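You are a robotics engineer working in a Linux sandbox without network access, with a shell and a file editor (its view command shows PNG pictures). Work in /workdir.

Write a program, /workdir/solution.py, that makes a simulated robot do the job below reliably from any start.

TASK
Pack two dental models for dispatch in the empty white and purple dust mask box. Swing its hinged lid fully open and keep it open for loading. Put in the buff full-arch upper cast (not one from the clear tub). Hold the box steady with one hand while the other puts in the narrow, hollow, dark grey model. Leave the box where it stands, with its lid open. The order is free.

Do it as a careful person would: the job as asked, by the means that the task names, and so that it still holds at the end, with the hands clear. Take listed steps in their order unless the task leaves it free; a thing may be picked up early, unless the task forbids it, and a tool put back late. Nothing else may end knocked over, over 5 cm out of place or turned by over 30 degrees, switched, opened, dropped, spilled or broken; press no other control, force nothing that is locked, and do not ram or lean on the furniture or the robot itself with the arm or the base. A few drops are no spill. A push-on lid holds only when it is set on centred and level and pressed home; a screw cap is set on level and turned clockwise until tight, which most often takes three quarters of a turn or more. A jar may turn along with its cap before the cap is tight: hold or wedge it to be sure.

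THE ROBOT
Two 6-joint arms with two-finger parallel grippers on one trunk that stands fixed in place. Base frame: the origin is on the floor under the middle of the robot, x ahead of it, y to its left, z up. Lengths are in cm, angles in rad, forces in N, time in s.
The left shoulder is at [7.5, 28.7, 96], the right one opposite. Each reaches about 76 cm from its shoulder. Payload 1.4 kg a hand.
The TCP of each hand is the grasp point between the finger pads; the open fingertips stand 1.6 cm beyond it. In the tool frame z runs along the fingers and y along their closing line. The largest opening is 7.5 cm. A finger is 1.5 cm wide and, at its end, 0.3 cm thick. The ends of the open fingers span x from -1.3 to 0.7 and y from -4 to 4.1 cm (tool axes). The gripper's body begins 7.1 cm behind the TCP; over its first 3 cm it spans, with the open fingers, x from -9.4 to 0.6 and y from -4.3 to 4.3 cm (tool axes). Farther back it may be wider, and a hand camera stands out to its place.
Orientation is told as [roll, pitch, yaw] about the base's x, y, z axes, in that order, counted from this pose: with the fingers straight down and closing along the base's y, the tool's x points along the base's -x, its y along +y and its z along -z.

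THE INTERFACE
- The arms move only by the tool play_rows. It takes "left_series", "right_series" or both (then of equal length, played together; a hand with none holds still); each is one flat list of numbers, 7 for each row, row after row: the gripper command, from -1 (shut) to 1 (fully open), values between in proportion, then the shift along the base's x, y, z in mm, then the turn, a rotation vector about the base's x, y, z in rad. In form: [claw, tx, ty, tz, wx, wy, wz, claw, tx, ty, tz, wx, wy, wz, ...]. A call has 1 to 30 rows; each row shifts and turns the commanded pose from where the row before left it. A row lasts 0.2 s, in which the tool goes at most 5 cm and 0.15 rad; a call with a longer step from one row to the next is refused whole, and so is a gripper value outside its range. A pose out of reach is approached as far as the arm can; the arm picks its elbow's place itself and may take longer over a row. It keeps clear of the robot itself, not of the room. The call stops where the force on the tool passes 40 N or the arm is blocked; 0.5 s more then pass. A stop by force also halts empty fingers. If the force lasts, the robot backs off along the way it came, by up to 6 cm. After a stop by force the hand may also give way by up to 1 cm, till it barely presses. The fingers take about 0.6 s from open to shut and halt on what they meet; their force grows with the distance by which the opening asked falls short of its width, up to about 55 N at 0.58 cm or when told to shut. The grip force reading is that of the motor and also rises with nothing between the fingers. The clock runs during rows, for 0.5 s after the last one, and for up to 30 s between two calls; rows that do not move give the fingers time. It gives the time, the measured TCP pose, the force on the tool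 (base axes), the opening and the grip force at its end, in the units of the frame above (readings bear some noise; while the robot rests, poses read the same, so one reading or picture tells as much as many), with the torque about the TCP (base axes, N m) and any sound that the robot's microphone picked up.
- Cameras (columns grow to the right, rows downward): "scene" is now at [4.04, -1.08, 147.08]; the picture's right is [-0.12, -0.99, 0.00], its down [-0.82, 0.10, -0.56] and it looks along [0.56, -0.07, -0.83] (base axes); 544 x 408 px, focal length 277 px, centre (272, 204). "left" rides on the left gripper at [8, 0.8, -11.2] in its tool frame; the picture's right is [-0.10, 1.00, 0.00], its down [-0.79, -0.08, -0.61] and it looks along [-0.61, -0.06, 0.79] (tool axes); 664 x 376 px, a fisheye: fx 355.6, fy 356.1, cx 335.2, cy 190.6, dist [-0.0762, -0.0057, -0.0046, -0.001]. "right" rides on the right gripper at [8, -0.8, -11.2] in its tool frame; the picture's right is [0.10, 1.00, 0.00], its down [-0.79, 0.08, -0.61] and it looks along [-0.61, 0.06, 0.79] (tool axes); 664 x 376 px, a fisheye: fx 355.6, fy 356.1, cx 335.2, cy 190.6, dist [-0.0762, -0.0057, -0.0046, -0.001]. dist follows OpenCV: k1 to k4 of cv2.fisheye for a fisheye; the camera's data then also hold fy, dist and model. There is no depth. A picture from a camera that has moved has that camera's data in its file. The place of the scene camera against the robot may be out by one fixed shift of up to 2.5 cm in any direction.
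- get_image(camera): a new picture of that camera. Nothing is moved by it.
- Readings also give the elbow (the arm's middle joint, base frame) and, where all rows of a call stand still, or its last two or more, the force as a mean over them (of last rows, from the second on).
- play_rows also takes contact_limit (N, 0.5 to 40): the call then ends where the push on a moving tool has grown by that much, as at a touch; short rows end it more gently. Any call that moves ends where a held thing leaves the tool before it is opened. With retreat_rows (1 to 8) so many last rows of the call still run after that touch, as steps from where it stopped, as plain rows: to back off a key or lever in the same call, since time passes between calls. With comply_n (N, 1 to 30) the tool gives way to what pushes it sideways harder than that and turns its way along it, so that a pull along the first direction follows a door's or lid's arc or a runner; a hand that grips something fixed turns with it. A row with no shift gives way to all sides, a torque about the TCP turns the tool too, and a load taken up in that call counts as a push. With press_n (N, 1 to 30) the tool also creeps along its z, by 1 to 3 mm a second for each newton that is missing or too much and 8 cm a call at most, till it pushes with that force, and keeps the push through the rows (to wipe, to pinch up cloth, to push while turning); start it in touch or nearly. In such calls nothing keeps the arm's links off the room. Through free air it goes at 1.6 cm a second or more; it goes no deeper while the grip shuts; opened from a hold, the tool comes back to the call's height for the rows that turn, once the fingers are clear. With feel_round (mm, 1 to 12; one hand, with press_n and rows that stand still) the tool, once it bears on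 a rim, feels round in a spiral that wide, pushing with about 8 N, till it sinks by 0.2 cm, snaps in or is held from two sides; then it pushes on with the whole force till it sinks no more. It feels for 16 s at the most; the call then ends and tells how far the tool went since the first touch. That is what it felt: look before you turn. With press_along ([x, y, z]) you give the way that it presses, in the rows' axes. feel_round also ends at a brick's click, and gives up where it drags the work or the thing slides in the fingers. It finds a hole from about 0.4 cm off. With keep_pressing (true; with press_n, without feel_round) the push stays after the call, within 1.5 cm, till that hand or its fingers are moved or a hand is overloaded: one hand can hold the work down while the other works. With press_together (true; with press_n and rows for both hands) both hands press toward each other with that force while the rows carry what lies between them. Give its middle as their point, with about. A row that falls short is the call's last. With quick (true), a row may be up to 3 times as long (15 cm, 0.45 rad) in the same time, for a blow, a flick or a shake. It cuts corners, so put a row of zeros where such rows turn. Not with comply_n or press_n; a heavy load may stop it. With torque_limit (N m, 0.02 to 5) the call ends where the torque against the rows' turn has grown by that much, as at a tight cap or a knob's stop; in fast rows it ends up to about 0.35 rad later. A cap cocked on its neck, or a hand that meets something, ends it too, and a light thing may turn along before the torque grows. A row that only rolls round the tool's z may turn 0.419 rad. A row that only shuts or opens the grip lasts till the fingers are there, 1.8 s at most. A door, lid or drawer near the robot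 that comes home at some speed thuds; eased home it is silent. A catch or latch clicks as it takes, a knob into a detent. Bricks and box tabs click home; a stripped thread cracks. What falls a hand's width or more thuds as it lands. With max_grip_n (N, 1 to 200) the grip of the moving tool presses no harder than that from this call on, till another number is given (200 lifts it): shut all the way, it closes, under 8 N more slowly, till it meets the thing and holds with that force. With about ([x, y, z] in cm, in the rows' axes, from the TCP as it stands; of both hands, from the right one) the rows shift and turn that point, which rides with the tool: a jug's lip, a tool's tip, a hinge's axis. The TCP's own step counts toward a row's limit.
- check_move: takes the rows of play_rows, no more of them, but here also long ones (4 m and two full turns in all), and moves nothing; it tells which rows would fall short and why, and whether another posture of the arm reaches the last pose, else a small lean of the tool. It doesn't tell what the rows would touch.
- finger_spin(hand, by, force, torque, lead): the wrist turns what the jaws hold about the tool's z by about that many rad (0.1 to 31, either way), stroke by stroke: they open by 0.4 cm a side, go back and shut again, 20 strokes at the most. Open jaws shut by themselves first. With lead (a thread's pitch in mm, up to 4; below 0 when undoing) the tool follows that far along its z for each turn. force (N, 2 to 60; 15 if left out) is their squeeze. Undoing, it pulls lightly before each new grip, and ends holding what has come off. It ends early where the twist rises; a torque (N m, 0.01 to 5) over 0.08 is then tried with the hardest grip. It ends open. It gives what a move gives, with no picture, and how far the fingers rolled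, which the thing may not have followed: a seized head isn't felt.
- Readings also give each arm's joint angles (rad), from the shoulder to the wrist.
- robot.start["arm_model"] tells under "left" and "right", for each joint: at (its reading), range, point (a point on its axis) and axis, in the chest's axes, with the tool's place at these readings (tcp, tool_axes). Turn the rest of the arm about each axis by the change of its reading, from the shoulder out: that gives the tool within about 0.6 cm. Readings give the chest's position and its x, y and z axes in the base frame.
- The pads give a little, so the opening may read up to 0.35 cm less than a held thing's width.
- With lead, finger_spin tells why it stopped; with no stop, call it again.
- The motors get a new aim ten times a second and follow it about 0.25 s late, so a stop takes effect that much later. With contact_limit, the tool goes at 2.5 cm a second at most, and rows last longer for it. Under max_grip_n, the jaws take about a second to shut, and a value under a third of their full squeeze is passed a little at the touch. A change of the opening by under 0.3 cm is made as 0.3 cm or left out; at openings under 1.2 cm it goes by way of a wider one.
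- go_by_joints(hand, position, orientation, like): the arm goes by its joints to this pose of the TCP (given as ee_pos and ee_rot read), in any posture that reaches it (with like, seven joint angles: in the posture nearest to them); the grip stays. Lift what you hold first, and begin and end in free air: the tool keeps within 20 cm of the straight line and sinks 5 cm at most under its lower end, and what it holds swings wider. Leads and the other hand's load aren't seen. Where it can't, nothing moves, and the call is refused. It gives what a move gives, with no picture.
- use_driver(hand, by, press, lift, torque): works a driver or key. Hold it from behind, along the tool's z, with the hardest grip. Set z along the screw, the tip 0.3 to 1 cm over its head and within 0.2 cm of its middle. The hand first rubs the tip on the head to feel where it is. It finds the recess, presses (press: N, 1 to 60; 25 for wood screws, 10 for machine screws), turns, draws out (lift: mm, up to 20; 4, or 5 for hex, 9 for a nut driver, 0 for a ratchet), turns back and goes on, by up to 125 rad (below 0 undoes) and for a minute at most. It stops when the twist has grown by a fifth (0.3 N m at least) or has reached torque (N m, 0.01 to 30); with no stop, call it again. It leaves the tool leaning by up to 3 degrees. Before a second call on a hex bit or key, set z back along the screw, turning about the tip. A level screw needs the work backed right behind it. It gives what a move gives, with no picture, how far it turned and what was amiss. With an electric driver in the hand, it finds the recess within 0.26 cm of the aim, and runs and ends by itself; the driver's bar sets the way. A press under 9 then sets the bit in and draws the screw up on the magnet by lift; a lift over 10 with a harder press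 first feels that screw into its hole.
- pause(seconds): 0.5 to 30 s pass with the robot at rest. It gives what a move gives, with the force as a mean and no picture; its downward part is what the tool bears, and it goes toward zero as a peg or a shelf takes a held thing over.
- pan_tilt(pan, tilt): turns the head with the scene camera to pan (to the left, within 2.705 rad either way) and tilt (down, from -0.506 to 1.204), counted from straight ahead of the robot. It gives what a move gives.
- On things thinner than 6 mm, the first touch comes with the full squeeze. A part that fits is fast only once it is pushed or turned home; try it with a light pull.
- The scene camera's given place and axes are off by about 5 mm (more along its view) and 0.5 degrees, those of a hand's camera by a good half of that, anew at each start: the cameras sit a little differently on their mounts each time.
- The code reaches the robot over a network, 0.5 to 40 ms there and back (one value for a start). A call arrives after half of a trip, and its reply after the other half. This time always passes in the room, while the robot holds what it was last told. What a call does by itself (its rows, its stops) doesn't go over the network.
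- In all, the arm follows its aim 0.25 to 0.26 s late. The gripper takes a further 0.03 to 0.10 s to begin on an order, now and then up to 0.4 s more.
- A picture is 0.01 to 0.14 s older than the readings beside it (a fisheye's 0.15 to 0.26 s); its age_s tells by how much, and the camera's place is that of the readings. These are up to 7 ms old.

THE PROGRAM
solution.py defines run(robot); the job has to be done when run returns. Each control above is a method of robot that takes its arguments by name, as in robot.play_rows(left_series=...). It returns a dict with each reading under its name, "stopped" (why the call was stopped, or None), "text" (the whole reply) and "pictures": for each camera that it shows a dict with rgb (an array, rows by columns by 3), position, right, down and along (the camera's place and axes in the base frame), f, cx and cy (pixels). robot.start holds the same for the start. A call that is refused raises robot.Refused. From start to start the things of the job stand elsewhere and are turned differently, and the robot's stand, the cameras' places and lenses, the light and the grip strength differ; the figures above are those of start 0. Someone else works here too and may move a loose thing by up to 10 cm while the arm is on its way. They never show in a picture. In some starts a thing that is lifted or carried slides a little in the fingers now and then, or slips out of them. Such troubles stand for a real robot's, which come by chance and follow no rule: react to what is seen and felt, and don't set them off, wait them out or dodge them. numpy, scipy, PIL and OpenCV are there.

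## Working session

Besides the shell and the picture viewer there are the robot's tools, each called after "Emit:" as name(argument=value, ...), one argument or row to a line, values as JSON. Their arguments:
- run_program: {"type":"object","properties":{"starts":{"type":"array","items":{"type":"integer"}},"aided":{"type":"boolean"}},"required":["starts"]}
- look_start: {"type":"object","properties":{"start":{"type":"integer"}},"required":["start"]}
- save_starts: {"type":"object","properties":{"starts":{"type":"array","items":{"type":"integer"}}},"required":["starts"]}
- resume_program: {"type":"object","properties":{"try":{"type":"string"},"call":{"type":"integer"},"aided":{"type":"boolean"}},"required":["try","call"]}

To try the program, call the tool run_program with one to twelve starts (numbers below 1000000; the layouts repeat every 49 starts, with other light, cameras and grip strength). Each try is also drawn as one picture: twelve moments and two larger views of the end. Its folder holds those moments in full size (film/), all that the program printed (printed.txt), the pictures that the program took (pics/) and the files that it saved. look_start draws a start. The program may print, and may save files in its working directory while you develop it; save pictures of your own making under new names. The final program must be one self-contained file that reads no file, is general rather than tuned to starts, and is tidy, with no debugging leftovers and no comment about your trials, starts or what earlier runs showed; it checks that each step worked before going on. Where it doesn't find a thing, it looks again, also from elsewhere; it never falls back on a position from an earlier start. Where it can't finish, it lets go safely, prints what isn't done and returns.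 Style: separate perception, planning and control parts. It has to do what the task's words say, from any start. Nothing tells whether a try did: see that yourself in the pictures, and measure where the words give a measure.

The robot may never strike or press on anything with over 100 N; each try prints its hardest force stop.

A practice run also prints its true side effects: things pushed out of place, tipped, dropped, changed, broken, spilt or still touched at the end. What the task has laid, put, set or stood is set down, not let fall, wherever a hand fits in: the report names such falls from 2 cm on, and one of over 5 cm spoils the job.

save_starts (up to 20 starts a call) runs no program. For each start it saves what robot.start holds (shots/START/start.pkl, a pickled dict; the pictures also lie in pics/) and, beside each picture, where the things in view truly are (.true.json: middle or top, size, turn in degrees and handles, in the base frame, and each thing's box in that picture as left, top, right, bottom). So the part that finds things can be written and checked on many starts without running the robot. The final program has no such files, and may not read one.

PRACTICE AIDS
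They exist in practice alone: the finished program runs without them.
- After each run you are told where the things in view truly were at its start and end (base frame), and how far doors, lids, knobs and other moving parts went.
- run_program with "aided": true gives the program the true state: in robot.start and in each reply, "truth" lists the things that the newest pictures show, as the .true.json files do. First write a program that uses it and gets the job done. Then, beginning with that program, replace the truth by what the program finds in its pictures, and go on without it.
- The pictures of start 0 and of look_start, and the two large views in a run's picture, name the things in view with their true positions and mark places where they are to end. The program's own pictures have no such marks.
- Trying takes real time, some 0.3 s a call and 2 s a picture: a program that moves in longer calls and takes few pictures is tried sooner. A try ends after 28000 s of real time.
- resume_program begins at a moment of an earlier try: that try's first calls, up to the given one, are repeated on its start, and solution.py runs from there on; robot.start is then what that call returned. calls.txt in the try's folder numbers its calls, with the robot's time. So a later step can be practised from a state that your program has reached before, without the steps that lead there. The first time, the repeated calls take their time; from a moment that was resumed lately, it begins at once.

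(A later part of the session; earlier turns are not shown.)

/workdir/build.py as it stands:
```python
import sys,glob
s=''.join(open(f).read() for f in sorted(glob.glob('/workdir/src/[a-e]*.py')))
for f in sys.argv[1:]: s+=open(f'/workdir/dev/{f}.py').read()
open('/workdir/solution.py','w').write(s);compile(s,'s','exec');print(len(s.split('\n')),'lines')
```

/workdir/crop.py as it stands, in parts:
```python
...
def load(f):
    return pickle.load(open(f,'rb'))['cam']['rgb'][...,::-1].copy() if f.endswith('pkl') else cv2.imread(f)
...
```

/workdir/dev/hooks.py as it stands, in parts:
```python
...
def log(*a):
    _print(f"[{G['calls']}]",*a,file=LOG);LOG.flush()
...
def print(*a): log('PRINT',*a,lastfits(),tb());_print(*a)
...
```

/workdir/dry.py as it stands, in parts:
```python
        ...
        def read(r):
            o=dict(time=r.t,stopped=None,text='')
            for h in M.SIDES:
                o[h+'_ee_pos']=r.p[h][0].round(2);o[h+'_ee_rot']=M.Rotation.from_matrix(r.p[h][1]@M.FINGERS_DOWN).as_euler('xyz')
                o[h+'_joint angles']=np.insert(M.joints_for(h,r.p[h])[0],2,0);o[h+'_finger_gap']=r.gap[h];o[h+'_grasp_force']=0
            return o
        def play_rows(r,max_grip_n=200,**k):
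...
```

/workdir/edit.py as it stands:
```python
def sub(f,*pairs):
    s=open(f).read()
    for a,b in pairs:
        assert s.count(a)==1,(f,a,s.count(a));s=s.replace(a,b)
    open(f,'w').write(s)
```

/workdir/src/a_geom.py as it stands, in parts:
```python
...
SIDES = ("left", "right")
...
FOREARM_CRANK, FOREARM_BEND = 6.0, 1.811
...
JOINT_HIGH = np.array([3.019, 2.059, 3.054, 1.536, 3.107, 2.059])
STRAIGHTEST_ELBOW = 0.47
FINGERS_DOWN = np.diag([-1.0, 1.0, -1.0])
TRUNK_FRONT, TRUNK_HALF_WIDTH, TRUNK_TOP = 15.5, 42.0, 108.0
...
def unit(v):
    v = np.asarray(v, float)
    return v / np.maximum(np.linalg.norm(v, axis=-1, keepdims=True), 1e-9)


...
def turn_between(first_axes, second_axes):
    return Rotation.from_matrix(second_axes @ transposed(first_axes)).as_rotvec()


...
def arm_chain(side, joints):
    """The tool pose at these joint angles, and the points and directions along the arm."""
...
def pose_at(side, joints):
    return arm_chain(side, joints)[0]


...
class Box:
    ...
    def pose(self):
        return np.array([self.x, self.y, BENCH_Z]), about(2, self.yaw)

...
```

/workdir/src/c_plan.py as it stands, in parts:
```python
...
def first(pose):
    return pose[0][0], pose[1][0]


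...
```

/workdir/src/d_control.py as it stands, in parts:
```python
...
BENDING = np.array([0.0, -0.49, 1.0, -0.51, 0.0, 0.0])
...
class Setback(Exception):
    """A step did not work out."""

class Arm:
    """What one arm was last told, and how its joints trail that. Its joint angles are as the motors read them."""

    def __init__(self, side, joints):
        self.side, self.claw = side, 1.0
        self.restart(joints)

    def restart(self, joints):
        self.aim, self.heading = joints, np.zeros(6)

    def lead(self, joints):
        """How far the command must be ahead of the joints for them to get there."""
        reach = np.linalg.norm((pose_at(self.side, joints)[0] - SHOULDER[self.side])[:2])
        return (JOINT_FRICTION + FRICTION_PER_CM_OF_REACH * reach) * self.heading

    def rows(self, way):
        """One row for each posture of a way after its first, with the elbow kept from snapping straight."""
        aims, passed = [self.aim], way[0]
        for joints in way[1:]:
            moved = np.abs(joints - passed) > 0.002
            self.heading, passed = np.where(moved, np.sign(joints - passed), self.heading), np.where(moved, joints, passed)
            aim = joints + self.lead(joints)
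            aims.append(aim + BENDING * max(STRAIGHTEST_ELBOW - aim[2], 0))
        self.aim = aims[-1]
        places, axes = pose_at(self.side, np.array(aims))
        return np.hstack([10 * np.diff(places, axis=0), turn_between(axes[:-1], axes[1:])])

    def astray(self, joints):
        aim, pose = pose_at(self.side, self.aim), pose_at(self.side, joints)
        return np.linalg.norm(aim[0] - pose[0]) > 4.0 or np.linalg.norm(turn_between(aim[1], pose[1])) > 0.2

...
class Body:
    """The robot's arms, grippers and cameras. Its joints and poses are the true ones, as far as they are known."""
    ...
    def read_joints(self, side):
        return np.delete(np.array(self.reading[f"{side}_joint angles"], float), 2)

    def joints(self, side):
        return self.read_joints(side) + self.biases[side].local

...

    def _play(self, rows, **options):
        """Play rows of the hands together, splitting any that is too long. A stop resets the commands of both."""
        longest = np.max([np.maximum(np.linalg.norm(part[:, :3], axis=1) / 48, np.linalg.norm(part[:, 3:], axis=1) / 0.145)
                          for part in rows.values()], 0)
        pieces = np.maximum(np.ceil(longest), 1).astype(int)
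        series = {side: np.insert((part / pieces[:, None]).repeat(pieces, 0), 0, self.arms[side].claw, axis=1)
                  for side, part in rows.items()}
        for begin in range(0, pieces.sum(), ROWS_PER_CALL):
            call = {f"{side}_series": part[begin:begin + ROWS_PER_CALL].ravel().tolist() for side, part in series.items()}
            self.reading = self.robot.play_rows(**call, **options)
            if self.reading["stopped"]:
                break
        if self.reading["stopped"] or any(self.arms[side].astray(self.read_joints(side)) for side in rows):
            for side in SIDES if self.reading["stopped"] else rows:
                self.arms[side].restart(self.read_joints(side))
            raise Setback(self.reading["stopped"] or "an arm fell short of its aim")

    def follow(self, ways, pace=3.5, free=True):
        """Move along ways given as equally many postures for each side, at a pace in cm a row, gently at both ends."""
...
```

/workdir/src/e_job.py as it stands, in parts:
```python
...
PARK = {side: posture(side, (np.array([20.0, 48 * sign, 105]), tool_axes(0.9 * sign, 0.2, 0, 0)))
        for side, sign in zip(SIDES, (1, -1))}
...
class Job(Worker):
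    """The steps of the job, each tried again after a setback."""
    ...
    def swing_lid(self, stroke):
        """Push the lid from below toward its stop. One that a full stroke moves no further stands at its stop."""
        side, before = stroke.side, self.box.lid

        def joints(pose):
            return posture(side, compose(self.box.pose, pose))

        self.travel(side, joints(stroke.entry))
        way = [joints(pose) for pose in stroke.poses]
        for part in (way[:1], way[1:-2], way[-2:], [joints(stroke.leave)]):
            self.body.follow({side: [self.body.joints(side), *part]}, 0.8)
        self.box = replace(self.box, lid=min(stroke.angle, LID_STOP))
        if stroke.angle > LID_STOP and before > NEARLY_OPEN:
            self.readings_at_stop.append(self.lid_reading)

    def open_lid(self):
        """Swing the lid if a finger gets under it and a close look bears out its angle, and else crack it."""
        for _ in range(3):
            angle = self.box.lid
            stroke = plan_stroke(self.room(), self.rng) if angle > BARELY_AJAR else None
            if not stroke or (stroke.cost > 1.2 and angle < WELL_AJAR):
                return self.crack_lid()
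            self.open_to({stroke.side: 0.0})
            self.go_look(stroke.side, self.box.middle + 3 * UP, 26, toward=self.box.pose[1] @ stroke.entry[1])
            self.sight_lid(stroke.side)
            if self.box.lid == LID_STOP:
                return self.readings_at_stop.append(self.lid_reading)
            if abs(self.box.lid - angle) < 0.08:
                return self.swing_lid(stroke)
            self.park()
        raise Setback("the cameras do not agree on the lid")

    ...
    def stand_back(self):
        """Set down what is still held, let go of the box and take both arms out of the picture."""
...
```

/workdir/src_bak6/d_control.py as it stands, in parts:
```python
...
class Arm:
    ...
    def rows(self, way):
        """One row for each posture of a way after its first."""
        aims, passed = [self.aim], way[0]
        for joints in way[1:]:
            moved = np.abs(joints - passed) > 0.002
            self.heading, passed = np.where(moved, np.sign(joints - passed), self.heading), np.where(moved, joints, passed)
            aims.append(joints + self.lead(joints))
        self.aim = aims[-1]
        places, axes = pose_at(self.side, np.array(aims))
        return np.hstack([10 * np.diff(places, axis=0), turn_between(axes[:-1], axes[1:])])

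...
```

```bash
cd /workdir && python - <<'EOF'
import pickle,numpy as np
np.set_printoptions(precision=3,suppress=True,linewidth=200)
for r in pickle.load(open('runs/030_start49/joints.pkl','rb')):
    if 157<=r[0]<=180 and r[1]=='left': print(r[0],r[2],r[3],r[4],r[7])
EOF
grep -E "^ *(177|178)\b" runs/030_start49/calls.txt | cut -c1-600
```

```text
157 [ 0.367  1.255  0.621  1.107  1.796 -1.778] [ 0.362  1.316  0.545  1.134  1.787 -1.772] [ 0.361  1.302  0.562  1.122  1.785 -1.777] 3
158 [ 0.361  1.302  0.562  1.122  1.785 -1.777] [ 0.36   1.344  0.534  1.11   1.796 -1.774] [ 0.363  1.353  0.485  1.141  1.792 -1.772] 3
159 [ 0.363  1.353  0.485  1.141  1.792 -1.772] [ 0.358  1.379  0.523  1.095  1.795 -1.783] [ 0.361  1.361  0.532  1.096  1.792 -1.778] 4
160 [ 0.361  1.361  0.532  1.096  1.792 -1.778] [ 0.356  1.413  0.489  1.085  1.795 -1.785] [ 0.36   1.422  0.442  1.117  1.794 -1.78 ] 3
161 [ 0.36   1.422  0.442  1.117  1.794 -1.78 ] [ 0.355  1.407  0.482  1.082  1.786 -1.786] [ 0.36   1.386  0.522  1.056  1.792 -1.787] 3
162 [ 0.36   1.386  0.522  1.056  1.792 -1.787] [ 0.354  1.443  0.469  1.081  1.786 -1.779] [ 0.36   1.417  0.457  1.101  1.792 -1.784] 3
164 [ 0.36   1.417  0.457  1.101  1.792 -1.784] [ 0.354  1.443  0.469  1.081  1.786 -1.779] [ 0.36   1.417  0.464  1.096  1.798 -1.778] 3
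177 [ 0.358  1.417  0.464  1.094  1.798 -1.778] [ 0.355  1.382  0.325  1.254  1.793 -1.775] [ 0.356  1.393  0.337  1.253  1.794 -1.775] 7
178 [ 0.356  1.393  0.337  1.253  1.794 -1.775] [ 0.353  1.501  0.138  0.766  0.745 -0.766] [ 0.353  1.501  0.138  0.766  0.745 -0.766] 21
180 [ 0.353  1.501  0.138  0.766  0.745 -0.766] [ 0.353  1.501  0.138  0.766  0.745 -0.766] [ 0.353  1.501  0.138  0.766  0.744 -0.766] 5
177 641.0 s play_rows
178 646.9 s play_rows
```

```bash
cd /workdir && cat > dev/x8.py <<'EOF'

def _run(robot):
    j=Job(robot);j.stand_back();b=j.body;side='left'
    global STRAIGHTEST_ELBOW
    for elb in (0.33,0.29,0.26):
        A=np.array([0.2,1.15,elb,1.253,1.794,-1.775]);B=np.array([0.2,1.15,elb,0.66,0.745,-0.766])
        STRAIGHTEST_ELBOW=-1
        for way in ([A+BENDING*0.5,A],[B],[A],[B]):
            try: b.follow({side:[b.joints(side),*way]})
            except Setback as e: log('setback',e)
            log('out',b.read_joints(side),b.arms[side].aim)
            if b.read_joints(side)[2]<0.2: break
        STRAIGHTEST_ELBOW=0.47
        for _ in range(2):
            try: b.follow({side:[b.joints(side),B+BENDING*0.7]},2.0)
            except Setback as e: log('setback',e)
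            log('back',b.read_joints(side),b.arms[side].aim)
EOF
python build.py hooks x8
```

```text
2451 lines
```

Emit:
run_program(
  starts=[49],
  aided=true,
)

```text
start 49: the program ran to its end; ended at 52 s after 13 calls; force stops 0; side effects: none; picture: runs/032_start49/film.png
truly, at the start (base frame, cm): dust mask box lid middle [63.0, -5.0, 80.9], turned to -0.0 degrees (shut 0.0, open 110.0); buff upper cast middle [55.6, -20.5, 75.4], turned 138.0 degrees; dust mask box middle [63.0, -5.0, 77.4], turned 156.0 degrees; hollow printed model middle [64.1, 18.3, 75.4], turned 158.0 degrees; small base former middle [59.2, 28.7, 75.6], turned -90.0 degrees
truly, at the end (base frame, cm): dust mask box lid middle [63.0, -5.0, 80.9], turned to -0.0 degrees (shut 0.0, open 110.0); buff upper cast middle [55.6, -20.5, 75.4], turned 138.0 degrees; dust mask box middle [63.0, -5.0, 77.4], turned 156.0 degrees; hollow printed model middle [64.1, 18.3, 75.4], turned 158.0 degrees; pumice jar lid middle [84.0, -1.0, 81.1], turned -90.0 degrees; pumice jar middle [84.0, -1.0, 77.7], turned -90.0 degrees; separator bottle middle [93.5, 15.0, 80.5], turned -90.0 degrees; yellow cast scrap middle [69.5, 32.4, 77.8], turned -130.0 degrees; small base former middle [59.2, 28.7, 75.6], turned -90.0 degrees; yellow cast scrap middle [67.8, 34.5, 77.4], turned -121.0 degrees; yellow upper cast middle [68.5, 33.3, 75.7], turned 33.0 degrees; blue impression tray middle [70.1, 37.1, 78.2], turned 139.0 degrees; white cast scrap middle [64.2, 35.6, 76.7], turned -66.0 degrees; clear tub middle [70.4, 36.5, 77.4], turned -148.0 degrees; yellow cast scrap middle [75.2, 35.4, 75.4], turned -147.0 degrees
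truly, parts that move: dust mask box lid turns from 0 (shut) to 110 (open) degrees: -0 at the start, -0 to -0 on the way, -0 at the end
```

```bash
cd /workdir && cat runs/032_start49/log.txt | cut -c1-260; python build.py hooks
```

```text
[2] out [ 0.2   1.11  0.41  1.21  1.8  -1.77] [ 0.2   1.14  0.36  1.24  1.8  -1.78]
[3] follow l [ 0.01 -0.08 -1.13] (5s)
[3] out [ 0.2   1.14  0.39  0.62  0.74 -0.76] [ 0.2   1.16  0.36  0.64  0.74 -0.76]
[4] out [ 0.2   1.16  0.29  1.28  1.78 -1.78] [ 0.2   1.17  0.31  1.27  1.79 -1.78]
[5] out [ 0.2   1.23  0.15  0.76  0.74 -0.77] [ 0.2   1.17  0.24  0.71  0.74 -0.76]
[6] follow l [ 1.55 -0.24 -1.81] (2s)
[6] back [ 0.2   1.26  0.14  0.9   0.73 -0.81] [ 0.2   1.02  0.59  0.6   0.73 -0.78]
[7] follow l [ 0.92 -0.02 -2.35] (2s)
[7] back [ 0.2   1.26  0.14  0.94  0.73 -0.83] [ 0.2   1.02  0.59  0.62  0.74 -0.79]
[8] setback an arm fell short of its aim
[8] out [ 0.18  1.23  0.14  1.54  1.69 -1.83] [ 0.18  1.23  0.14  1.54  1.69 -1.83]
[9] setback an arm fell short of its aim
[9] back [ 0.26  1.19  0.14  0.93  1.05 -0.76] [ 0.26  1.19  0.14  0.93  1.05 -0.76]
[10] follow l [ 1.64 -0.82  2.02] (3s)
[10] back [ 0.21  1.19  0.14  0.82  0.75 -0.74] [ 0.2   0.98  0.57  0.56  0.74 -0.76]
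[11] setback an arm fell short of its aim
[11] out [ 0.11  1.15  0.14  1.53  1.46 -1.96] [ 0.11  1.15  0.14  1.53  1.46 -1.96]
[12] setback an arm fell short of its aim
[12] back [ 0.26  1.16  0.14  0.92  1.03 -0.78] [ 0.26  1.16  0.14  0.92  1.03 -0.78]
[13] follow l [ 1.37 -0.75  2.25] (3s)
[13] back [ 0.21  1.17  0.14  0.81  0.78 -0.74] [ 0.2   0.97  0.55  0.55  0.76 -0.75]
[13] END 51.8
2434 lines
```

```bash
cd /workdir && cat > /tmp/e2.py <<'EOF'
import sys; sys.path.insert(0,'/workdir')
from edit import sub
sub('src/a_geom.py',("STRAIGHTEST_ELBOW = 0.47\n","STRAIGHT_ELBOW, BARELY_BENT_ELBOW = FOREARM_BEND - np.pi / 2, 0.47\n"))
sub('src/c_plan.py',("STRAIGHTEST_ELBOW","BARELY_BENT_ELBOW"))
sub('src/d_control.py',
('''class Arm:
''','''def kept_bent(joints):
    """Nearly the same pose with the elbow short of straight."""
    return joints + BENDING * max(BARELY_BENT_ELBOW - joints[2], 0)


class Arm:
'''),
('''after its first, with the elbow kept from snapping straight."""''','''after its first."""'''),
("""            aim = joints + self.lead(joints)
            aims.append(aim + BENDING * max(STRAIGHTEST_ELBOW - aim[2], 0))
""","""            aims.append(kept_bent(joints + self.lead(joints)))
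"""),
('''    def _play(self, rows, **options):
''','''    def _bend_elbow(self, side):
        """An elbow that has snapped past straight stays there until the arm is moved by its joints."""
        joints = kept_bent(self.read_joints(side))
        position, axes = pose_at(side, joints)
        self.reading = self.robot.go_by_joints(
            hand=side, position=position.tolist(), like=np.insert(joints, 2, 0.0).tolist(),
            orientation=Rotation.from_matrix(axes @ FINGERS_DOWN).as_euler("xyz").tolist())
        self.arms[side].restart(joints)

    def _play(self, rows, **options):
'''),
("""        if self.reading["stopped"] or any(self.arms[side].astray(self.read_joints(side)) for side in rows):
            for side in SIDES if self.reading["stopped"] else rows:
                self.arms[side].restart(self.read_joints(side))
            raise Setback(self.reading["stopped"] or "an arm fell short of its aim")
""","""        stopped, astray = self.reading["stopped"], any(self.arms[side].astray(self.read_joints(side)) for side in rows)
        for side in SIDES if stopped else rows if astray else ():
            self.arms[side].restart(self.read_joints(side))
        for side in rows:
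            if self.read_joints(side)[2] < STRAIGHT_ELBOW:
                self._bend_elbow(side)
        if stopped or astray:
            raise Setback(stopped or "an arm fell short of its aim")
"""))
sub('src/e_job.py',("""                return self.readings_at_stop.append(self.lid_reading)
""","""                self.readings_at_stop.append(self.lid_reading)
                return None
"""))
EOF
python /tmp/e2.py; sed -i 's/STRAIGHTEST_ELBOW/BARELY_BENT_ELBOW/g' dev/x8.py
cat >> dev/x8.py <<'EOF'
_be=Body._bend_elbow
def be(s,side):
    global BARELY_BENT_ELBOW
    k=BARELY_BENT_ELBOW;BARELY_BENT_ELBOW=.47;p=s.pose(side)[0];t=s.reading['time']
    _be(s,side);BARELY_BENT_ELBOW=k;log('BENT',s.read_joints(side),s.arms[side].aim,s.pose(side)[0]-p,s.reading['time']-t,s.reading['text'][:200])
Body._bend_elbow=be
EOF
python build.py hooks x8
```

```text
2475 lines
```

Emit:
run_program(
  starts=[49],
  aided=true,
)

```text
start 49: the program ran to its end; ended at 75 s after 28 calls; force stops 0; side effects: none; picture: runs/033_start49/film.png
truly, at the start (base frame, cm): dust mask box lid middle [63.0, -5.0, 80.9], turned to -0.0 degrees (shut 0.0, open 110.0); buff upper cast middle [55.6, -20.5, 75.4], turned 138.0 degrees; dust mask box middle [63.0, -5.0, 77.4], turned 156.0 degrees; hollow printed model middle [64.1, 18.3, 75.4], turned 158.0 degrees; small base former middle [59.2, 28.7, 75.6], turned -90.0 degrees
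truly, at the end (base frame, cm): dust mask box lid middle [63.0, -5.0, 80.9], turned to -0.0 degrees (shut 0.0, open 110.0); buff upper cast middle [55.6, -20.5, 75.4], turned 138.0 degrees; dust mask box middle [63.0, -5.0, 77.4], turned 156.0 degrees; hollow printed model middle [64.1, 18.3, 75.4], turned 158.0 degrees; pumice jar lid middle [84.0, -1.0, 81.1], turned -90.0 degrees; pumice jar middle [84.0, -1.0, 77.7], turned -90.0 degrees; small base former middle [59.2, 28.7, 75.6], turned -90.0 degrees; yellow cast scrap middle [69.5, 32.4, 77.8], turned -130.0 degrees; separator bottle middle [93.5, 15.0, 80.5], turned -90.0 degrees; yellow upper cast middle [68.5, 33.3, 75.7], turned 33.0 degrees; white cast scrap middle [64.2, 35.6, 76.7], turned -66.0 degrees; clear tub middle [70.4, 36.5, 77.4], turned -148.0 degrees
truly, parts that move: dust mask box lid turns from 0 (shut) to 110 (open) degrees: -0 at the start, -0 to -0 on the way, -0 at the end
```

```bash
cd /workdir && cat runs/033_start49/log.txt | grep -v "^left\|^right\|^time" | cut -c1-260; python build.py hooks
```

```text
[2] out [ 0.2   1.11  0.41  1.21  1.8  -1.77] [ 0.2   1.14  0.36  1.24  1.8  -1.78]
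[3] follow l [ 0.01 -0.08 -1.13] (6s)
[3] out [ 0.2   1.14  0.39  0.62  0.74 -0.76] [ 0.2   1.16  0.36  0.64  0.74 -0.76]
[4] out [ 0.2   1.16  0.3   1.28  1.78 -1.78] [ 0.2   1.17  0.31  1.27  1.79 -1.78]
[6] BENT [ 0.2   1.27  0.14  0.84  0.75 -0.77] [ 0.2   1.06  0.47  0.61  0.75 -0.77] [-0.73  0.18 -4.16] 0.8999999999999986 time: 25.0
[6] follow l [-1.08  0.22 -3.2 ] (6s)
[6] out [ 0.2   1.27  0.14  0.84  0.75 -0.77] [ 0.2   1.17  0.3   0.72  0.75 -0.77]
[7]   NOTE ['left hand out of reach, approached as far as the arm can: row 1 (row 1: joint 3 at its end (1 is at the shoulder); short by 0.7 cm and 0.017 rad)'] None
[8] BENT [ 0.2   1.32  0.14  0.9   0.75 -0.77] [ 0.2   1.11  0.47  0.67  0.75 -0.77] [-0.9   0.13 -3.74] 1.0 time: 26.8
[8] follow l [ 1.55 -0.36 -5.75] (3s)
[8] back [ 0.2   1.32  0.14  0.9   0.75 -0.77] [ 0.2   1.22  0.3   0.78  0.75 -0.77]
[9]   NOTE ['left hand out of reach, approached as far as the arm can: row 3 (row 3: joint 3 at its end (1 is at the shoulder); short by 0.5 cm and 0.017 rad)'] None
[10] BENT [ 0.2   1.36  0.14  0.94  0.75 -0.77] [ 0.2   1.16  0.47  0.71  0.75 -0.77] [-1.02  0.13 -3.25] 1.0 time: 28.9
[10] setback an arm fell short of its aim
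[10] back [ 0.2   1.36  0.14  0.94  0.75 -0.77] [ 0.2   1.16  0.47  0.71  0.75 -0.77]
[11] out [ 0.2   1.13  0.3   1.23  1.8  -1.77] [ 0.2   1.16  0.29  1.25  1.8  -1.78]
[12] follow l [-0.1   0.07 -1.21] (5s)
[12] out [ 0.2   1.11  0.41  0.6   0.73 -0.78] [ 0.2   1.14  0.34  0.63  0.73 -0.77]
[13] out [ 0.2   1.14  0.29  1.26  1.79 -1.78] [ 0.2   1.16  0.29  1.26  1.8  -1.78]
[15] BENT [ 0.2   1.3   0.14  0.81  0.74 -0.78] [ 0.2   1.08  0.47  0.58  0.74 -0.78] [-0.77  0.09 -4.65] 1.0 time: 47.4
[15] follow l [-0.93  0.03 -5.98] (6s)
[15] out [ 0.2   1.3   0.14  0.81  0.74 -0.78] [ 0.2   1.19  0.3   0.7   0.74 -0.78]
[16]   NOTE ['left hand out of reach, approached as far as the arm can: row 3 (row 3: joint 3 at its end (1 is at the shoulder); short by 1.0 cm and 0.035 rad)'] None
[17] BENT [ 0.2   1.35  0.14  0.88  0.74 -0.78] [ 0.2   1.14  0.47  0.65  0.74 -0.78] [-0.89  0.18 -3.64] 1.0 time: 49.5
[17] setback an arm fell short of its aim
[17] back [ 0.2   1.35  0.14  0.88  0.74 -0.78] [ 0.2   1.14  0.47  0.65  0.74 -0.78]
[18]   NOTE ['left hand out of reach, approached as far as the arm can: row 5 (row 5: joint 3 at its end (1 is at the shoulder); short by 1.5 cm and 0.052 rad)'] None
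[19] BENT [ 0.2   1.37  0.14  0.92  0.74 -0.78] [ 0.2   1.17  0.47  0.7   0.74 -0.78] [-0.91  0.1  -2.57] 1.0 time: 52.0
[19] setback an arm fell short of its aim
[19] back [ 0.2   1.37  0.14  0.92  0.74 -0.78] [ 0.2   1.17  0.47  0.7   0.74 -0.78]
[20] out [ 0.2   1.11  0.33  1.21  1.8  -1.77] [ 0.2   1.14  0.29  1.24  1.8  -1.78]
[21] out [ 0.2   1.15  0.28  0.66  0.74 -0.78] [ 0.2   1.16  0.27  0.66  0.74 -0.77]
[22] out [ 0.2   1.16  0.27  1.25  1.78 -1.77] [ 0.2   1.17  0.26  1.26  1.79 -1.78]
[24] BENT [ 0.2   1.22  0.14  0.78  0.74 -0.77] [ 0.2   1.01  0.47  0.56  0.74 -0.77] [-0.37  0.05 -3.29] 0.9000000000000057 time: 70.5
[24] follow l [-0.72  0.17 -1.34] (6s)
[24] out [ 0.2   1.22  0.14  0.78  0.74 -0.77] [ 0.2   1.12  0.3   0.67  0.74 -0.77]
[25]   NOTE ['left hand out of reach, approached as far as the arm can: row 2 (row 2: joint 3 at its end (1 is at the shoulder); short by 1.1 cm and 0.017 rad)'] None
[26] BENT [ 0.2   1.24  0.14  0.84  0.74 -0.77] [ 0.2   1.06  0.47  0.62  0.74 -0.77] [-0.63  0.13 -2.09] 1.0999999999999943 time: 72.5
[26] follow l [ 1.44 -0.27 -2.95] (2s)
[26] back [ 0.2   1.24  0.14  0.84  0.74 -0.77] [ 0.2   1.15  0.3   0.73  0.74 -0.77]
[27]   NOTE ['left hand out of reach, approached as far as the arm can: row 3 (row 3: joint 3 at its end (1 is at the shoulder); short by 0.7 cm and 0.035 rad)'] None
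[28] BENT [ 0.2   1.3   0.14  0.9   0.74 -0.77] [ 0.2   1.09  0.47  0.68  0.74 -0.77] [-0.79  0.03 -3.38] 1.0 time: 74.6
[28] setback an arm fell short of its aim
[28] back [ 0.2   1.3   0.14  0.9   0.74 -0.77] [ 0.2   1.09  0.47  0.68  0.74 -0.77]
[28] END 74.6
2452 lines
```

```bash
cd /workdir && cat > /tmp/e3.py <<'EOF'
import sys; sys.path.insert(0,'/workdir')
from edit import sub
sub('src/a_geom.py',("STRAIGHT_ELBOW, BARELY_BENT_ELBOW = FOREARM_BEND - np.pi / 2, 0.47\n","STRAIGHT_ELBOW, BARELY_BENT_ELBOW, WELL_BENT_ELBOW = FOREARM_BEND - np.pi / 2, 0.47, 0.8\n"))
sub('src/d_control.py',
('''def kept_bent(joints):
    """Nearly the same pose with the elbow short of straight."""
    return joints + BENDING * max(BARELY_BENT_ELBOW - joints[2], 0)
''','''def bent(joints, least):
    """Nearly the same pose with the elbow bent at least so far."""
    return joints + BENDING * max(least - joints[2], 0)
'''),
("kept_bent(joints + self.lead(joints))","bent(joints + self.lead(joints), BARELY_BENT_ELBOW)"),
("kept_bent(self.read_joints(side))","bent(self.read_joints(side), WELL_BENT_ELBOW)"))
EOF
python /tmp/e3.py; python build.py hooks x8
```

```text
2475 lines
```

Emit:
run_program(
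  starts=[49],
  aided=true,
)

```text
start 49: the program ran to its end; ended at 62 s after 22 calls; force stops 0; side effects: none; picture: runs/034_start49/film.png
truly, at the start (base frame, cm): dust mask box lid middle [63.0, -5.0, 80.9], turned to -0.0 degrees (shut 0.0, open 110.0); buff upper cast middle [55.6, -20.5, 75.4], turned 138.0 degrees; dust mask box middle [63.0, -5.0, 77.4], turned 156.0 degrees; hollow printed model middle [64.1, 18.3, 75.4], turned 158.0 degrees; small base former middle [59.2, 28.7, 75.6], turned -90.0 degrees
truly, at the end (base frame, cm): dust mask box lid middle [63.0, -5.0, 80.9], turned to -0.0 degrees (shut 0.0, open 110.0); buff upper cast middle [55.6, -20.5, 75.4], turned 138.0 degrees; dust mask box middle [63.0, -5.0, 77.4], turned 156.0 degrees; hollow printed model middle [64.1, 18.3, 75.4], turned 158.0 degrees; pumice jar lid middle [84.0, -1.0, 81.1], turned -90.0 degrees; pumice jar middle [84.0, -1.0, 77.7], turned -90.0 degrees; small base former middle [59.2, 28.7, 75.6], turned -90.0 degrees; yellow cast scrap middle [69.5, 32.4, 77.8], turned -130.0 degrees; yellow upper cast middle [68.5, 33.3, 75.7], turned 33.0 degrees; white cast scrap middle [64.2, 35.6, 76.7], turned -66.0 degrees; clear tub middle [70.4, 36.5, 77.4], turned -148.0 degrees
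truly, parts that move: dust mask box lid turns from 0 (shut) to 110 (open) degrees: -0 at the start, -0 to -0 on the way, -0 at the end
```

```bash
cd /workdir && cat runs/034_start49/log.txt | grep -v "^left\|^right\|^time" | cut -c1-200; python build.py hooks
```

```text
[2] out [ 0.2   1.11  0.41  1.21  1.8  -1.77] [ 0.2   1.14  0.36  1.24  1.8  -1.78]
[3] follow l [ 0.08 -0.09 -1.78] (6s)
[3] out [ 0.2   1.15  0.39  0.62  0.75 -0.77] [ 0.2   1.16  0.36  0.64  0.74 -0.76]
[4] out [ 0.2   1.16  0.31  1.27  1.78 -1.78] [ 0.2   1.17  0.32  1.27  1.79 -1.78]
[6] BENT [ 0.2   1.3   0.14  0.91  0.74 -0.8 ] [ 0.2   0.93  0.8   0.44  0.75 -0.76] [-1.95  0.48 -4.61] 1.0999999999999979 time: 25.2
[6] follow l [-2.12  0.7  -5.92] (6s)
[6] out [ 0.2   1.3   0.14  0.91  0.74 -0.8 ] [ 0.2   1.12  0.47  0.68  0.75 -0.78]
[8] BENT [ 0.2   1.31  0.14  1.08  0.72 -0.89] [ 0.2   0.95  0.8   0.61  0.72 -0.84] [-2.14  0.47 -3.2 ] 1.0 time: 28.1
[8] setback an arm fell short of its aim
[8] back [ 0.2   1.31  0.14  1.08  0.72 -0.89] [ 0.2   0.95  0.8   0.61  0.72 -0.84]
[10] BENT [ 0.2   1.33  0.14  1.11  0.72 -0.89] [ 0.2   0.97  0.8   0.65  0.72 -0.84] [-2.25  0.43 -3.05] 0.9000000000000021 time: 31.3
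[10] setback an arm fell short of its aim
[10] back [ 0.2   1.33  0.14  1.11  0.72 -0.89] [ 0.2   0.97  0.8   0.65  0.72 -0.84]
[12] BENT [ 0.2   1.29  0.14  1.42  1.79 -1.76] [ 0.2   0.91  0.8   0.99  1.79 -1.77] [-2.16  0.45 -3.68] 1.1000000000000014 time: 36.7
[12] follow l [-2.39  0.5  -4.63] (6s)
[12] out [ 0.2   1.29  0.14  1.42  1.79 -1.76] [ 0.2   1.1   0.47  1.21  1.79 -1.77]
[14] BENT [ 0.21  1.27  0.14  1.11  0.78 -0.86] [ 0.21  0.91  0.8   0.64  0.78 -0.82] [-2.1   0.51 -3.5 ] 0.8999999999999986 time: 43.3
[14] setback an arm fell short of its aim
[14] back [ 0.21  1.27  0.14  1.11  0.78 -0.86] [ 0.21  0.91  0.8   0.64  0.78 -0.82]
[16] BENT [ 0.2   1.3   0.14  1.1   0.72 -0.89] [ 0.2   0.95  0.8   0.63  0.72 -0.84] [-2.17  0.38 -3.28] 0.8000000000000043 time: 46.7
[16] setback an arm fell short of its aim
[16] back [ 0.2   1.3   0.14  1.1   0.72 -0.89] [ 0.2   0.95  0.8   0.63  0.72 -0.84]
[18] BENT [ 0.2   1.3   0.14  1.45  1.79 -1.76] [ 0.2   0.93  0.8   1.01  1.79 -1.77] [-2.36  0.5  -3.66] 1.1000000000000014 time: 52.4
[18] follow l [-3.35  0.64 -6.71] (7s)
[18] out [ 0.2   1.3   0.14  1.45  1.79 -1.76] [ 0.2   1.12  0.47  1.23  1.79 -1.76]
[20] BENT [ 0.21  1.25  0.14  1.08  0.8  -0.86] [ 0.21  0.9   0.8   0.62  0.81 -0.82] [-2.04  0.4  -3.18] 0.8999999999999986 time: 59.1
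[20] setback an arm fell short of its aim
[20] back [ 0.21  1.25  0.14  1.08  0.8  -0.86] [ 0.21  0.9   0.8   0.62  0.81 -0.82]
[22] BENT [ 0.2   1.29  0.14  1.06  0.72 -0.88] [ 0.2   0.94  0.8   0.59  0.73 -0.83] [-2.06  0.38 -3.08] 0.7999999999999972 time: 62.4
[22] setback an arm fell short of its aim
[22] back [ 0.2   1.29  0.14  1.06  0.72 -0.88] [ 0.2   0.94  0.8   0.59  0.73 -0.83]
[22] END 62.4
2452 lines
```

```bash
cd /workdir && cat > /tmp/e4.py <<'EOF'
import sys,re; sys.path.insert(0,'/workdir')
from edit import sub
sub('src/a_geom.py',("STRAIGHT_ELBOW, BARELY_BENT_ELBOW, WELL_BENT_ELBOW = FOREARM_BEND - np.pi / 2, 0.47, 0.8\n","STRAIGHT_ELBOW, BARELY_BENT_ELBOW = FOREARM_BEND - np.pi / 2, 0.47\n"))
s=open('src/d_control.py').read()
a=s.index("    def _bend_elbow");b=s.index("    def _play")
s=s[:a]+'''    def _free_elbow(self, side):
        """An elbow that has snapped past straight comes back when the arm is stretched."""
        for _ in range(3):
            if self.read_joints(side)[2] < STRAIGHT_ELBOW:
                link = arm_chain(side, self.read_joints(side))[1]
                row = [self.arms[side].claw, *(3 * unit(link["knuckle"] - link["shoulder"])).tolist(), 0, 0, 0]
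                self.reading = self.robot.play_rows(**{f"{side}_series": row * 4})
                self.arms[side].restart(self.read_joints(side))

'''+s[b:]
open('src/d_control.py','w').write(s)
sub('src/d_control.py',
('''def bent(joints, least):
    """Nearly the same pose with the elbow bent at least so far."""
    return joints + BENDING * max(least - joints[2], 0)
''','''def kept_bent(joints):
    """Nearly the same pose with the elbow short of straight."""
    return joints + BENDING * max(BARELY_BENT_ELBOW - joints[2], 0)
'''),
("bent(joints + self.lead(joints), BARELY_BENT_ELBOW)","kept_bent(joints + self.lead(joints))"),
("""            if self.read_joints(side)[2] < STRAIGHT_ELBOW:
                self._bend_elbow(side)
""","""            self._free_elbow(side)
"""))
s=open('dev/x8.py').read();s=s[:s.index('_be=')]+'''_be=Body._free_elbow
def be(s,side):
    q=s.read_joints(side);p=s.pose(side)[0]
    _be(s,side)
    if q[2]<.24: log('BENT',q,s.read_joints(side),s.pose(side)[0]-p)
Body._free_elbow=be
'''
s=s.replace("for way in ([A+BENDING*0.5,A],[B],[A],[B]):","for way in ([A+BENDING*0.5,A],[B],[A],[B] if elb>.3 else [B,B+BENDING*.8]):")
open('dev/x8.py','w').write(s)
EOF
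python /tmp/e4.py; python build.py hooks x8
```

```text
2474 lines
```

Emit:
run_program(
  starts=[49],
  aided=true,
)

```text
start 49: the program ran to its end; ended at 89 s after 48 calls; force stops 0; side effects: none; picture: runs/035_start49/film.png
truly, at the start (base frame, cm): dust mask box lid middle [63.0, -5.0, 80.9], turned to -0.0 degrees (shut 0.0, open 110.0); buff upper cast middle [55.6, -20.5, 75.4], turned 138.0 degrees; dust mask box middle [63.0, -5.0, 77.4], turned 156.0 degrees; hollow printed model middle [64.1, 18.3, 75.4], turned 158.0 degrees; small base former middle [59.2, 28.7, 75.6], turned -90.0 degrees
truly, at the end (base frame, cm): dust mask box lid middle [63.0, -5.0, 80.9], turned to -0.0 degrees (shut 0.0, open 110.0); buff upper cast middle [55.6, -20.5, 75.4], turned 138.0 degrees; dust mask box middle [63.0, -5.0, 77.4], turned 156.0 degrees; hollow printed model middle [64.1, 18.3, 75.4], turned 158.0 degrees; pumice jar lid middle [84.0, -1.0, 81.1], turned -90.0 degrees; pumice jar middle [84.0, -1.0, 77.7], turned -90.0 degrees; separator bottle middle [93.5, 15.0, 80.5], turned -90.0 degrees; yellow cast scrap middle [69.5, 32.4, 77.8], turned -130.0 degrees; small base former middle [59.2, 28.7, 75.6], turned -90.0 degrees; yellow cast scrap middle [67.8, 34.5, 77.4], turned -121.0 degrees; blue impression tray middle [70.1, 37.1, 78.2], turned 139.0 degrees; yellow upper cast middle [68.5, 33.3, 75.7], turned 33.0 degrees; white cast scrap middle [64.2, 35.6, 76.7], turned -66.0 degrees; clear tub middle [70.4, 36.5, 77.4], turned -148.0 degrees; yellow cast scrap middle [75.2, 35.4, 75.4], turned -147.0 degrees
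truly, parts that move: dust mask box lid turns from 0 (shut) to 110 (open) degrees: -0 at the start, -0 to -0 on the way, -0 at the end
```

```bash
cd /workdir && cat runs/035_start49/log.txt | grep -v "^left\|^right\|^time" | cut -c1-200; python build.py hooks
```

```text
[2] out [ 0.2   1.12  0.38  1.23  1.8  -1.78] [ 0.2   1.15  0.35  1.24  1.8  -1.78]
[3] out [ 0.2   1.15  0.34  0.65  0.74 -0.76] [ 0.2   1.17  0.33  0.65  0.74 -0.76]
[4] out [ 0.2   1.15  0.3   1.27  1.79 -1.77] [ 0.2   1.14  0.31  1.27  1.8  -1.78]
[6]   NOTE ['left hand out of reach, approached as far as the arm can: row 2 (row 2: the arm is stretched; short by 0.5 cm and 0.0 rad)'] None
[7]   NOTE ['left hand out of reach, approached as far as the arm can: row 4 (row 4: the arm is stretched; short by 0.5 cm and 0.0 rad)'] None
[8]   NOTE ['left hand out of reach, approached as far as the arm can: row 1 (row 1: the arm is stretched; short by 0.3 cm and 0.0 rad)'] None
[8] BENT [ 0.2   1.26  0.14  0.79  0.75 -0.77] [ 0.2   1.22  0.17  0.73  0.75 -0.76] [ 0.55 -0.13  2.06]
[8] out [ 0.2   1.22  0.17  0.73  0.75 -0.76] [ 0.2   1.22  0.17  0.73  0.75 -0.76]
[12] BENT [ 0.2   1.26  0.14  0.89  0.73 -0.81] [ 0.2   1.27  0.14  0.83  0.73 -0.77] [ 0.81 -0.41  0.36]
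[12] follow l [ 2.52 -0.81 -1.37] (6s)
[12] back [ 0.2   1.27  0.14  0.83  0.73 -0.77] [ 0.2   1.27  0.14  0.83  0.73 -0.77]
[13]   NOTE ['left hand out of reach, approached as far as the arm can: row 2 (row 2: joint 3 at its end (1 is at the shoulder); short by 0.7 cm and 0.035 rad)'] None
[14]   NOTE ['left hand out of reach, approached as far as the arm can: row 4 (row 4: the arm is stretched; short by 0.3 cm and 0.0 rad)'] None
[15]   NOTE ['left hand out of reach, approached as far as the arm can: row 3 (row 3: the arm is stretched; short by 0.5 cm and 0.0 rad)'] None
[16]   NOTE ['left hand out of reach, approached as far as the arm can: row 2 (row 2: the arm is stretched; short by 0.5 cm and 0.0 rad)'] None
[16] BENT [ 0.2   1.27  0.14  0.8   0.74 -0.77] [ 0.2   1.2   0.21  0.69  0.74 -0.76] [ 0.83 -0.37  3.2 ]
[16] follow l [ 3.97 -1.    2.33] (5s)
[16] back [ 0.2   1.2   0.21  0.69  0.74 -0.76] [ 0.2   1.2   0.21  0.69  0.74 -0.76]
[18]   NOTE ["left hand out of reach, approached as far as the arm can: row 1 (row 1: the arm can't take that pose from this posture; short by 0.4 cm and 0.0 rad)"] None
[19]   NOTE ["left hand out of reach, approached as far as the arm can: row 2 (row 2: the arm can't take that pose from this posture; short by 0.3 cm and 0.0 rad)"] None
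[20]   NOTE ["left hand out of reach, approached as far as the arm can: row 1 (row 1: the arm can't take that pose from this posture; short by 0.3 cm and 0.0 rad)"] None
[20] BENT [ 0.2   1.21  0.16  1.34  1.78 -1.8 ] [ 0.2   1.21  0.16  1.34  1.78 -1.8 ] [0. 0. 0.]
[20] out [ 0.2   1.21  0.16  1.34  1.78 -1.8 ] [ 0.2   1.21  0.16  1.34  1.78 -1.8 ]
[24] BENT [ 0.2   1.24  0.14  0.96  0.76 -0.85] [ 0.2   1.2   0.15  0.74  0.76 -0.76] [ 2.6  -0.92  5.55]
[24] setback an arm fell short of its aim
[24] back [ 0.2   1.2   0.15  0.74  0.76 -0.76] [ 0.2   1.2   0.15  0.74  0.76 -0.76]
[28] BENT [ 0.2   1.23  0.14  0.89  0.74 -0.81] [ 0.2   1.22  0.15  0.73  0.74 -0.76] [ 1.93 -0.51  2.68]
[28] follow l [ 3.09 -0.8   1.43] (7s)
[28] back [ 0.2   1.22  0.15  0.73  0.74 -0.76] [ 0.2   1.22  0.15  0.73  0.74 -0.76]
[29]   NOTE ['left hand out of reach, approached as far as the arm can: row 1 (row 1: the arm is stretched; short by 0.5 cm and 0.035 rad)'] None
[30]   NOTE ['left hand out of reach, approached as far as the arm can: row 3 (row 3: the arm is stretched; short by 0.5 cm and 0.0 rad)'] None
[31]   NOTE ['left hand out of reach, approached as far as the arm can: row 1 (row 1: the arm is stretched; short by 0.3 cm and 0.0 rad)'] None
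[32]   NOTE ['left hand out of reach, approached as far as the arm can: row 2 (row 2: the arm is stretched; short by 0.4 cm and 0.0 rad)'] None
[32] BENT [ 0.2   1.2   0.18  0.72  0.75 -0.76] [ 0.2   1.19  0.22  0.68  0.75 -0.76] [ 0.31 -0.19 -0.34]
[32] setback an arm fell short of its aim
[32] out [ 0.2   1.19  0.22  0.68  0.75 -0.76] [ 0.2   1.19  0.22  0.68  0.75 -0.76]
[34]   NOTE ['left hand out of reach, approached as far as the arm can: row 1 (row 1: the arm is stretched; short by 0.3 cm and 0.0 rad)'] None
[35]   NOTE ['left hand out of reach, approached as far as the arm can: row 2 (row 2: the arm is stretched; short by 0.5 cm and 0.0 rad)'] None
[35] BENT [ 0.2   1.14  0.23  0.68  0.75 -0.76] [ 0.2   1.13  0.25  0.66  0.75 -0.76] [ 0.09 -0.02  0.15]
[35] follow l [-0.17  0.04  1.78] (3s)
[35] out [ 0.2   1.13  0.25  0.66  0.75 -0.76] [ 0.2   1.13  0.25  0.66  0.75 -0.76]
[36] follow l [-0.16  0.03 -1.15] (5s)
[36] out [ 0.2   1.12  0.35  1.21  1.78 -1.79] [ 0.2   1.15  0.31  1.24  1.79 -1.79]
[40] BENT [ 0.2   1.21  0.05  0.85  0.74 -0.79] [ 0.2   1.22  0.14  0.81  0.74 -0.76] [ 0.42 -0.12 -3.74]
[40] follow l [ 2.75 -0.52 -0.48] (10s)
[40] out [ 0.2   1.22  0.14  0.81  0.74 -0.76] [ 0.2   1.22  0.14  0.81  0.74 -0.76]
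[44] BENT [ 0.2   1.22  0.14  0.79  0.74 -0.78] [ 0.2   1.18  0.15  0.63  0.75 -0.77] [ 1.45 -0.42  5.18]
[44] follow l [ 3.71 -0.78  4.84] (6s)
[44] back [ 0.2   1.18  0.15  0.63  0.75 -0.77] [ 0.2   1.18  0.15  0.63  0.75 -0.77]
[45]   NOTE ['left hand out of reach, approached as far as the arm can: row 3 (row 3: joint 3 at its end (1 is at the shoulder); short by 1.0 cm and 0.017 rad)'] None
[46]   NOTE ['left hand out of reach, approached as far as the arm can: row 2 (row 2: the arm is stretched; short by 0.4 cm and 0.0 rad)'] None
[47]   NOTE ['left hand out of reach, approached as far as the arm can: row 2 (row 2: the arm is stretched; short by 0.5 cm and 0.0 rad)'] None
[48]   NOTE ['left hand out of reach, approached as far as the arm can: row 3 (row 3: the arm is stretched; short by 0.5 cm and 0.0 rad)'] None
[48] BENT [ 0.2   1.2   0.14  0.71  0.75 -0.76] [ 0.2   1.15  0.21  0.62  0.75 -0.76] [ 0.44 -0.2   2.07]
[48] follow l [ 3.51 -0.73  4.14] (5s)
[48] back [ 0.2   1.15  0.21  0.62  0.75 -0.76] [ 0.2   1.15  0.21  0.62  0.75 -0.76]
[48] END 88.9
2451 lines
```

```bash
cd /workdir && cat > dev/x8.py <<'EOF'

Body._free_elbow=lambda s,side:None
def _run(robot):
    j=Job(robot);j.stand_back();b=j.body;side='left'
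    global BARELY_BENT_ELBOW
    def go(way,pace=3.5):
        try: b.follow({side:[b.joints(side),*way]},pace)
        except Setback as e: log('setback',e)
    for variant in 'pgpgPP':
        elb=.31
        A=np.array([0.2,1.0,elb,1.253,1.794,-1.775]);B=np.array([0.2,1.0,elb,0.66,0.745,-0.766])
        BARELY_BENT_ELBOW=-1
        for way in ([A+BENDING*0.5,A],[B],[A],[B],[A],[B]):
            if b.read_joints(side)[2]<0.2: break
            go(way)
        BARELY_BENT_ELBOW=.47
        go([B+BENDING*.3])
        q=b.read_joints(side);log(variant,'before',q)
        if variant=='g':
            p,ax=pose_at(side,PARK[side]);t=b.reading['time']
            try:
                b.reading=robot.go_by_joints(hand=side,position=p.tolist(),like=np.insert(PARK[side],2,0.).tolist(),orientation=Rotation.from_matrix(ax@FINGERS_DOWN).as_euler('xyz').tolist())
            except robot.Refused as e: log('refused',e)
            b.arms[side].restart(b.read_joints(side));log('t',b.reading['time']-t)
        else:
            q=q+BENDING*(STRAIGHT_ELBOW-q[2]);link=arm_chain(side,q)[1];out=unit(link['knuckle']-link['shoulder'])
            d=.1 if variant=='p' else .06
            P,AX=pose_at(side,np.array([q+np.eye(6)[3]*d*k for k in range(7)]))
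            rows=np.hstack([np.ones((6,1)),10*np.diff(P,axis=0)+out*np.array([4,3,0,0,-6,-12])[:,None],turn_between(AX[:-1],AX[1:])])
            b.reading=robot.play_rows(left_series=rows.ravel().tolist());b.arms[side].restart(b.read_joints(side))
        log(variant,'after',b.read_joints(side))
EOF
python build.py hooks x8
```

```text
2482 lines
```

Emit:
run_program(
  starts=[49],
  aided=true,
)

```text
start 49: the program ran to its end; ended at 73 s after 21 calls; force stops 0; side effects: none; picture: runs/036_start49/film.png
truly, at the start (base frame, cm): dust mask box lid middle [63.0, -5.0, 80.9], turned to -0.0 degrees (shut 0.0, open 110.0); buff upper cast middle [55.6, -20.5, 75.4], turned 138.0 degrees; dust mask box middle [63.0, -5.0, 77.4], turned 156.0 degrees; hollow printed model middle [64.1, 18.3, 75.4], turned 158.0 degrees; small base former middle [59.2, 28.7, 75.6], turned -90.0 degrees
truly, at the end (base frame, cm): dust mask box lid middle [63.0, -5.0, 80.9], turned to -0.0 degrees (shut 0.0, open 110.0); buff upper cast middle [55.6, -20.5, 75.4], turned 138.0 degrees; dust mask box middle [63.0, -5.0, 77.4], turned 156.0 degrees; hollow printed model middle [64.1, 18.3, 75.4], turned 158.0 degrees; pumice jar lid middle [84.0, -1.0, 81.1], turned -90.0 degrees; small base former middle [59.2, 28.7, 75.6], turned -90.0 degrees; yellow cast scrap middle [69.5, 32.4, 77.8], turned -130.0 degrees; separator bottle cap middle [93.5, 15.0, 86.6], turned -90.0 degrees; yellow cast scrap middle [67.8, 34.5, 77.4], turned -121.0 degrees; pumice jar middle [84.0, -1.0, 77.7], turned -90.0 degrees; white cast scrap middle [64.2, 35.6, 76.7], turned -66.0 degrees; blue impression tray middle [70.1, 37.1, 78.2], turned 139.0 degrees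; yellow upper cast middle [68.5, 33.3, 75.7], turned 33.0 degrees; clear tub middle [70.4, 36.5, 77.4], turned -148.0 degrees; yellow cast scrap middle [69.1, 39.4, 78.4], turned -157.0 degrees; yellow cast scrap middle [67.2, 39.4, 77.2], turned -146.0 degrees
truly, parts that move: dust mask box lid turns from 0 (shut) to 110 (open) degrees: -0 at the start, -0 to -0 on the way, -0 at the end; collet ring turns from 0 (shut) to 60 (open) degrees: 0 at the start, 0 to 0 on the way, 0 at the end
```

```bash
cd /workdir && cat runs/036_start49/log.txt | grep -v "^left\|^right\|^time\|follow" | cut -c1-200; python build.py hooks
```

```text
[8] p before [ 0.2   1.12  0.14  0.82  0.74 -0.78]
[9] p after [ 0.2   1.11  0.14  1.5   0.73 -0.82]
[10] g before [ 0.2   1.1   0.14  0.74  0.74 -0.78]
[11] t 1.5
[11] g after [-0.79  0.93  0.14  1.54  1.54  0.05]
[12]   NOTE ['stops so far: 1', 'stopped in row 28 (left hand): the arm was blocked; the commanded pose is now the measured one'] stopped in row 28 (left hand): the arm was blocked; the commanded pose
[12] setback stopped in row 28 (left hand): the arm was blocked; the commanded pose is now the measured one
[12] p before [ 0.82  0.9   0.14  1.54  1.57 -0.5 ]
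[13]   NOTE ['stops so far: 1', 'left hand out of reach, approached as far as the arm can: row 1 (row 1: joint 4 at its end (1 is at the shoulder); short by 0.7 cm and 0.035 rad)'] None
[13] p after [ 0.81  0.89  0.21  1.57  1.56 -0.51]
[14]   NOTE ['stops so far: 1'] None
[15]   NOTE ['stops so far: 1'] None
[16]   NOTE ['stops so far: 1'] None
[16] g before [ 0.2   1.1   0.14  0.81  0.74 -0.76]
[17] t 1.5
[17] g after [-0.79  0.93  0.14  1.54  1.53  0.04]
[18]   NOTE ['stops so far: 1'] None
[18] setback an arm fell short of its aim
[18] P before [ 0.81  0.91  0.14  1.54  1.56 -0.5 ]
[19]   NOTE ['stops so far: 1'] None
[19] P after [ 0.84  0.91  0.14  1.54  1.58 -0.48]
[20]   NOTE ['stops so far: 1'] None
[20] P before [ 0.14  1.06  0.14  0.99  0.6  -0.86]
[21]   NOTE ['stops so far: 1'] None
[21] P after [ 0.13  1.06  0.14  1.22  0.6  -0.87]
[21] END 73.0
2451 lines
```

```bash
cd /workdir && cat > dev/x8.py <<'EOF'

Body._free_elbow=lambda s,side:None
def _run(robot):
    j=Job(robot);j.stand_back();b=j.body;side='left'
    global BARELY_BENT_ELBOW
    def go(way,pace=3.5):
        try: b.follow({side:[b.joints(side),*way]},pace)
        except Setback as e: log('setback',e)
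    for variant in 'pPpP':
        elb=.31
        A=np.array([0.2,1.0,elb,1.253,1.794,-1.775]);B=np.array([0.2,1.0,elb,0.66,0.745,-0.766])
        BARELY_BENT_ELBOW=-1
        for way in ([A+BENDING*0.5,A],[B],[A],[B],[A],[B]):
            if b.read_joints(side)[2]<0.2: break
            go(way)
        BARELY_BENT_ELBOW=.47
        go([B+BENDING*.3])
        q=b.read_joints(side);log(variant,'before',q)
        for k in range(14):
            q=b.read_joints(side)
            if q[2]>.3: break
            pose,link=arm_chain(side,q);out=unit(link['knuckle']-link['shoulder'])
            to=pose_at(side,q+np.eye(6)[3]*(.02 if variant=='p' else .01))
            row=[1,*(10*(to[0]-pose[0])+3*out),*turn_between(pose[1],to[1])]
            b.reading=robot.play_rows(left_series=[float(v) for v in row]*4);b.arms[side].restart(b.read_joints(side))
            log(variant,'after',b.read_joints(side))
        go([B+BENDING*.5]);log('back',b.read_joints(side))
EOF
python build.py hooks x8
```

```text
2478 lines
```

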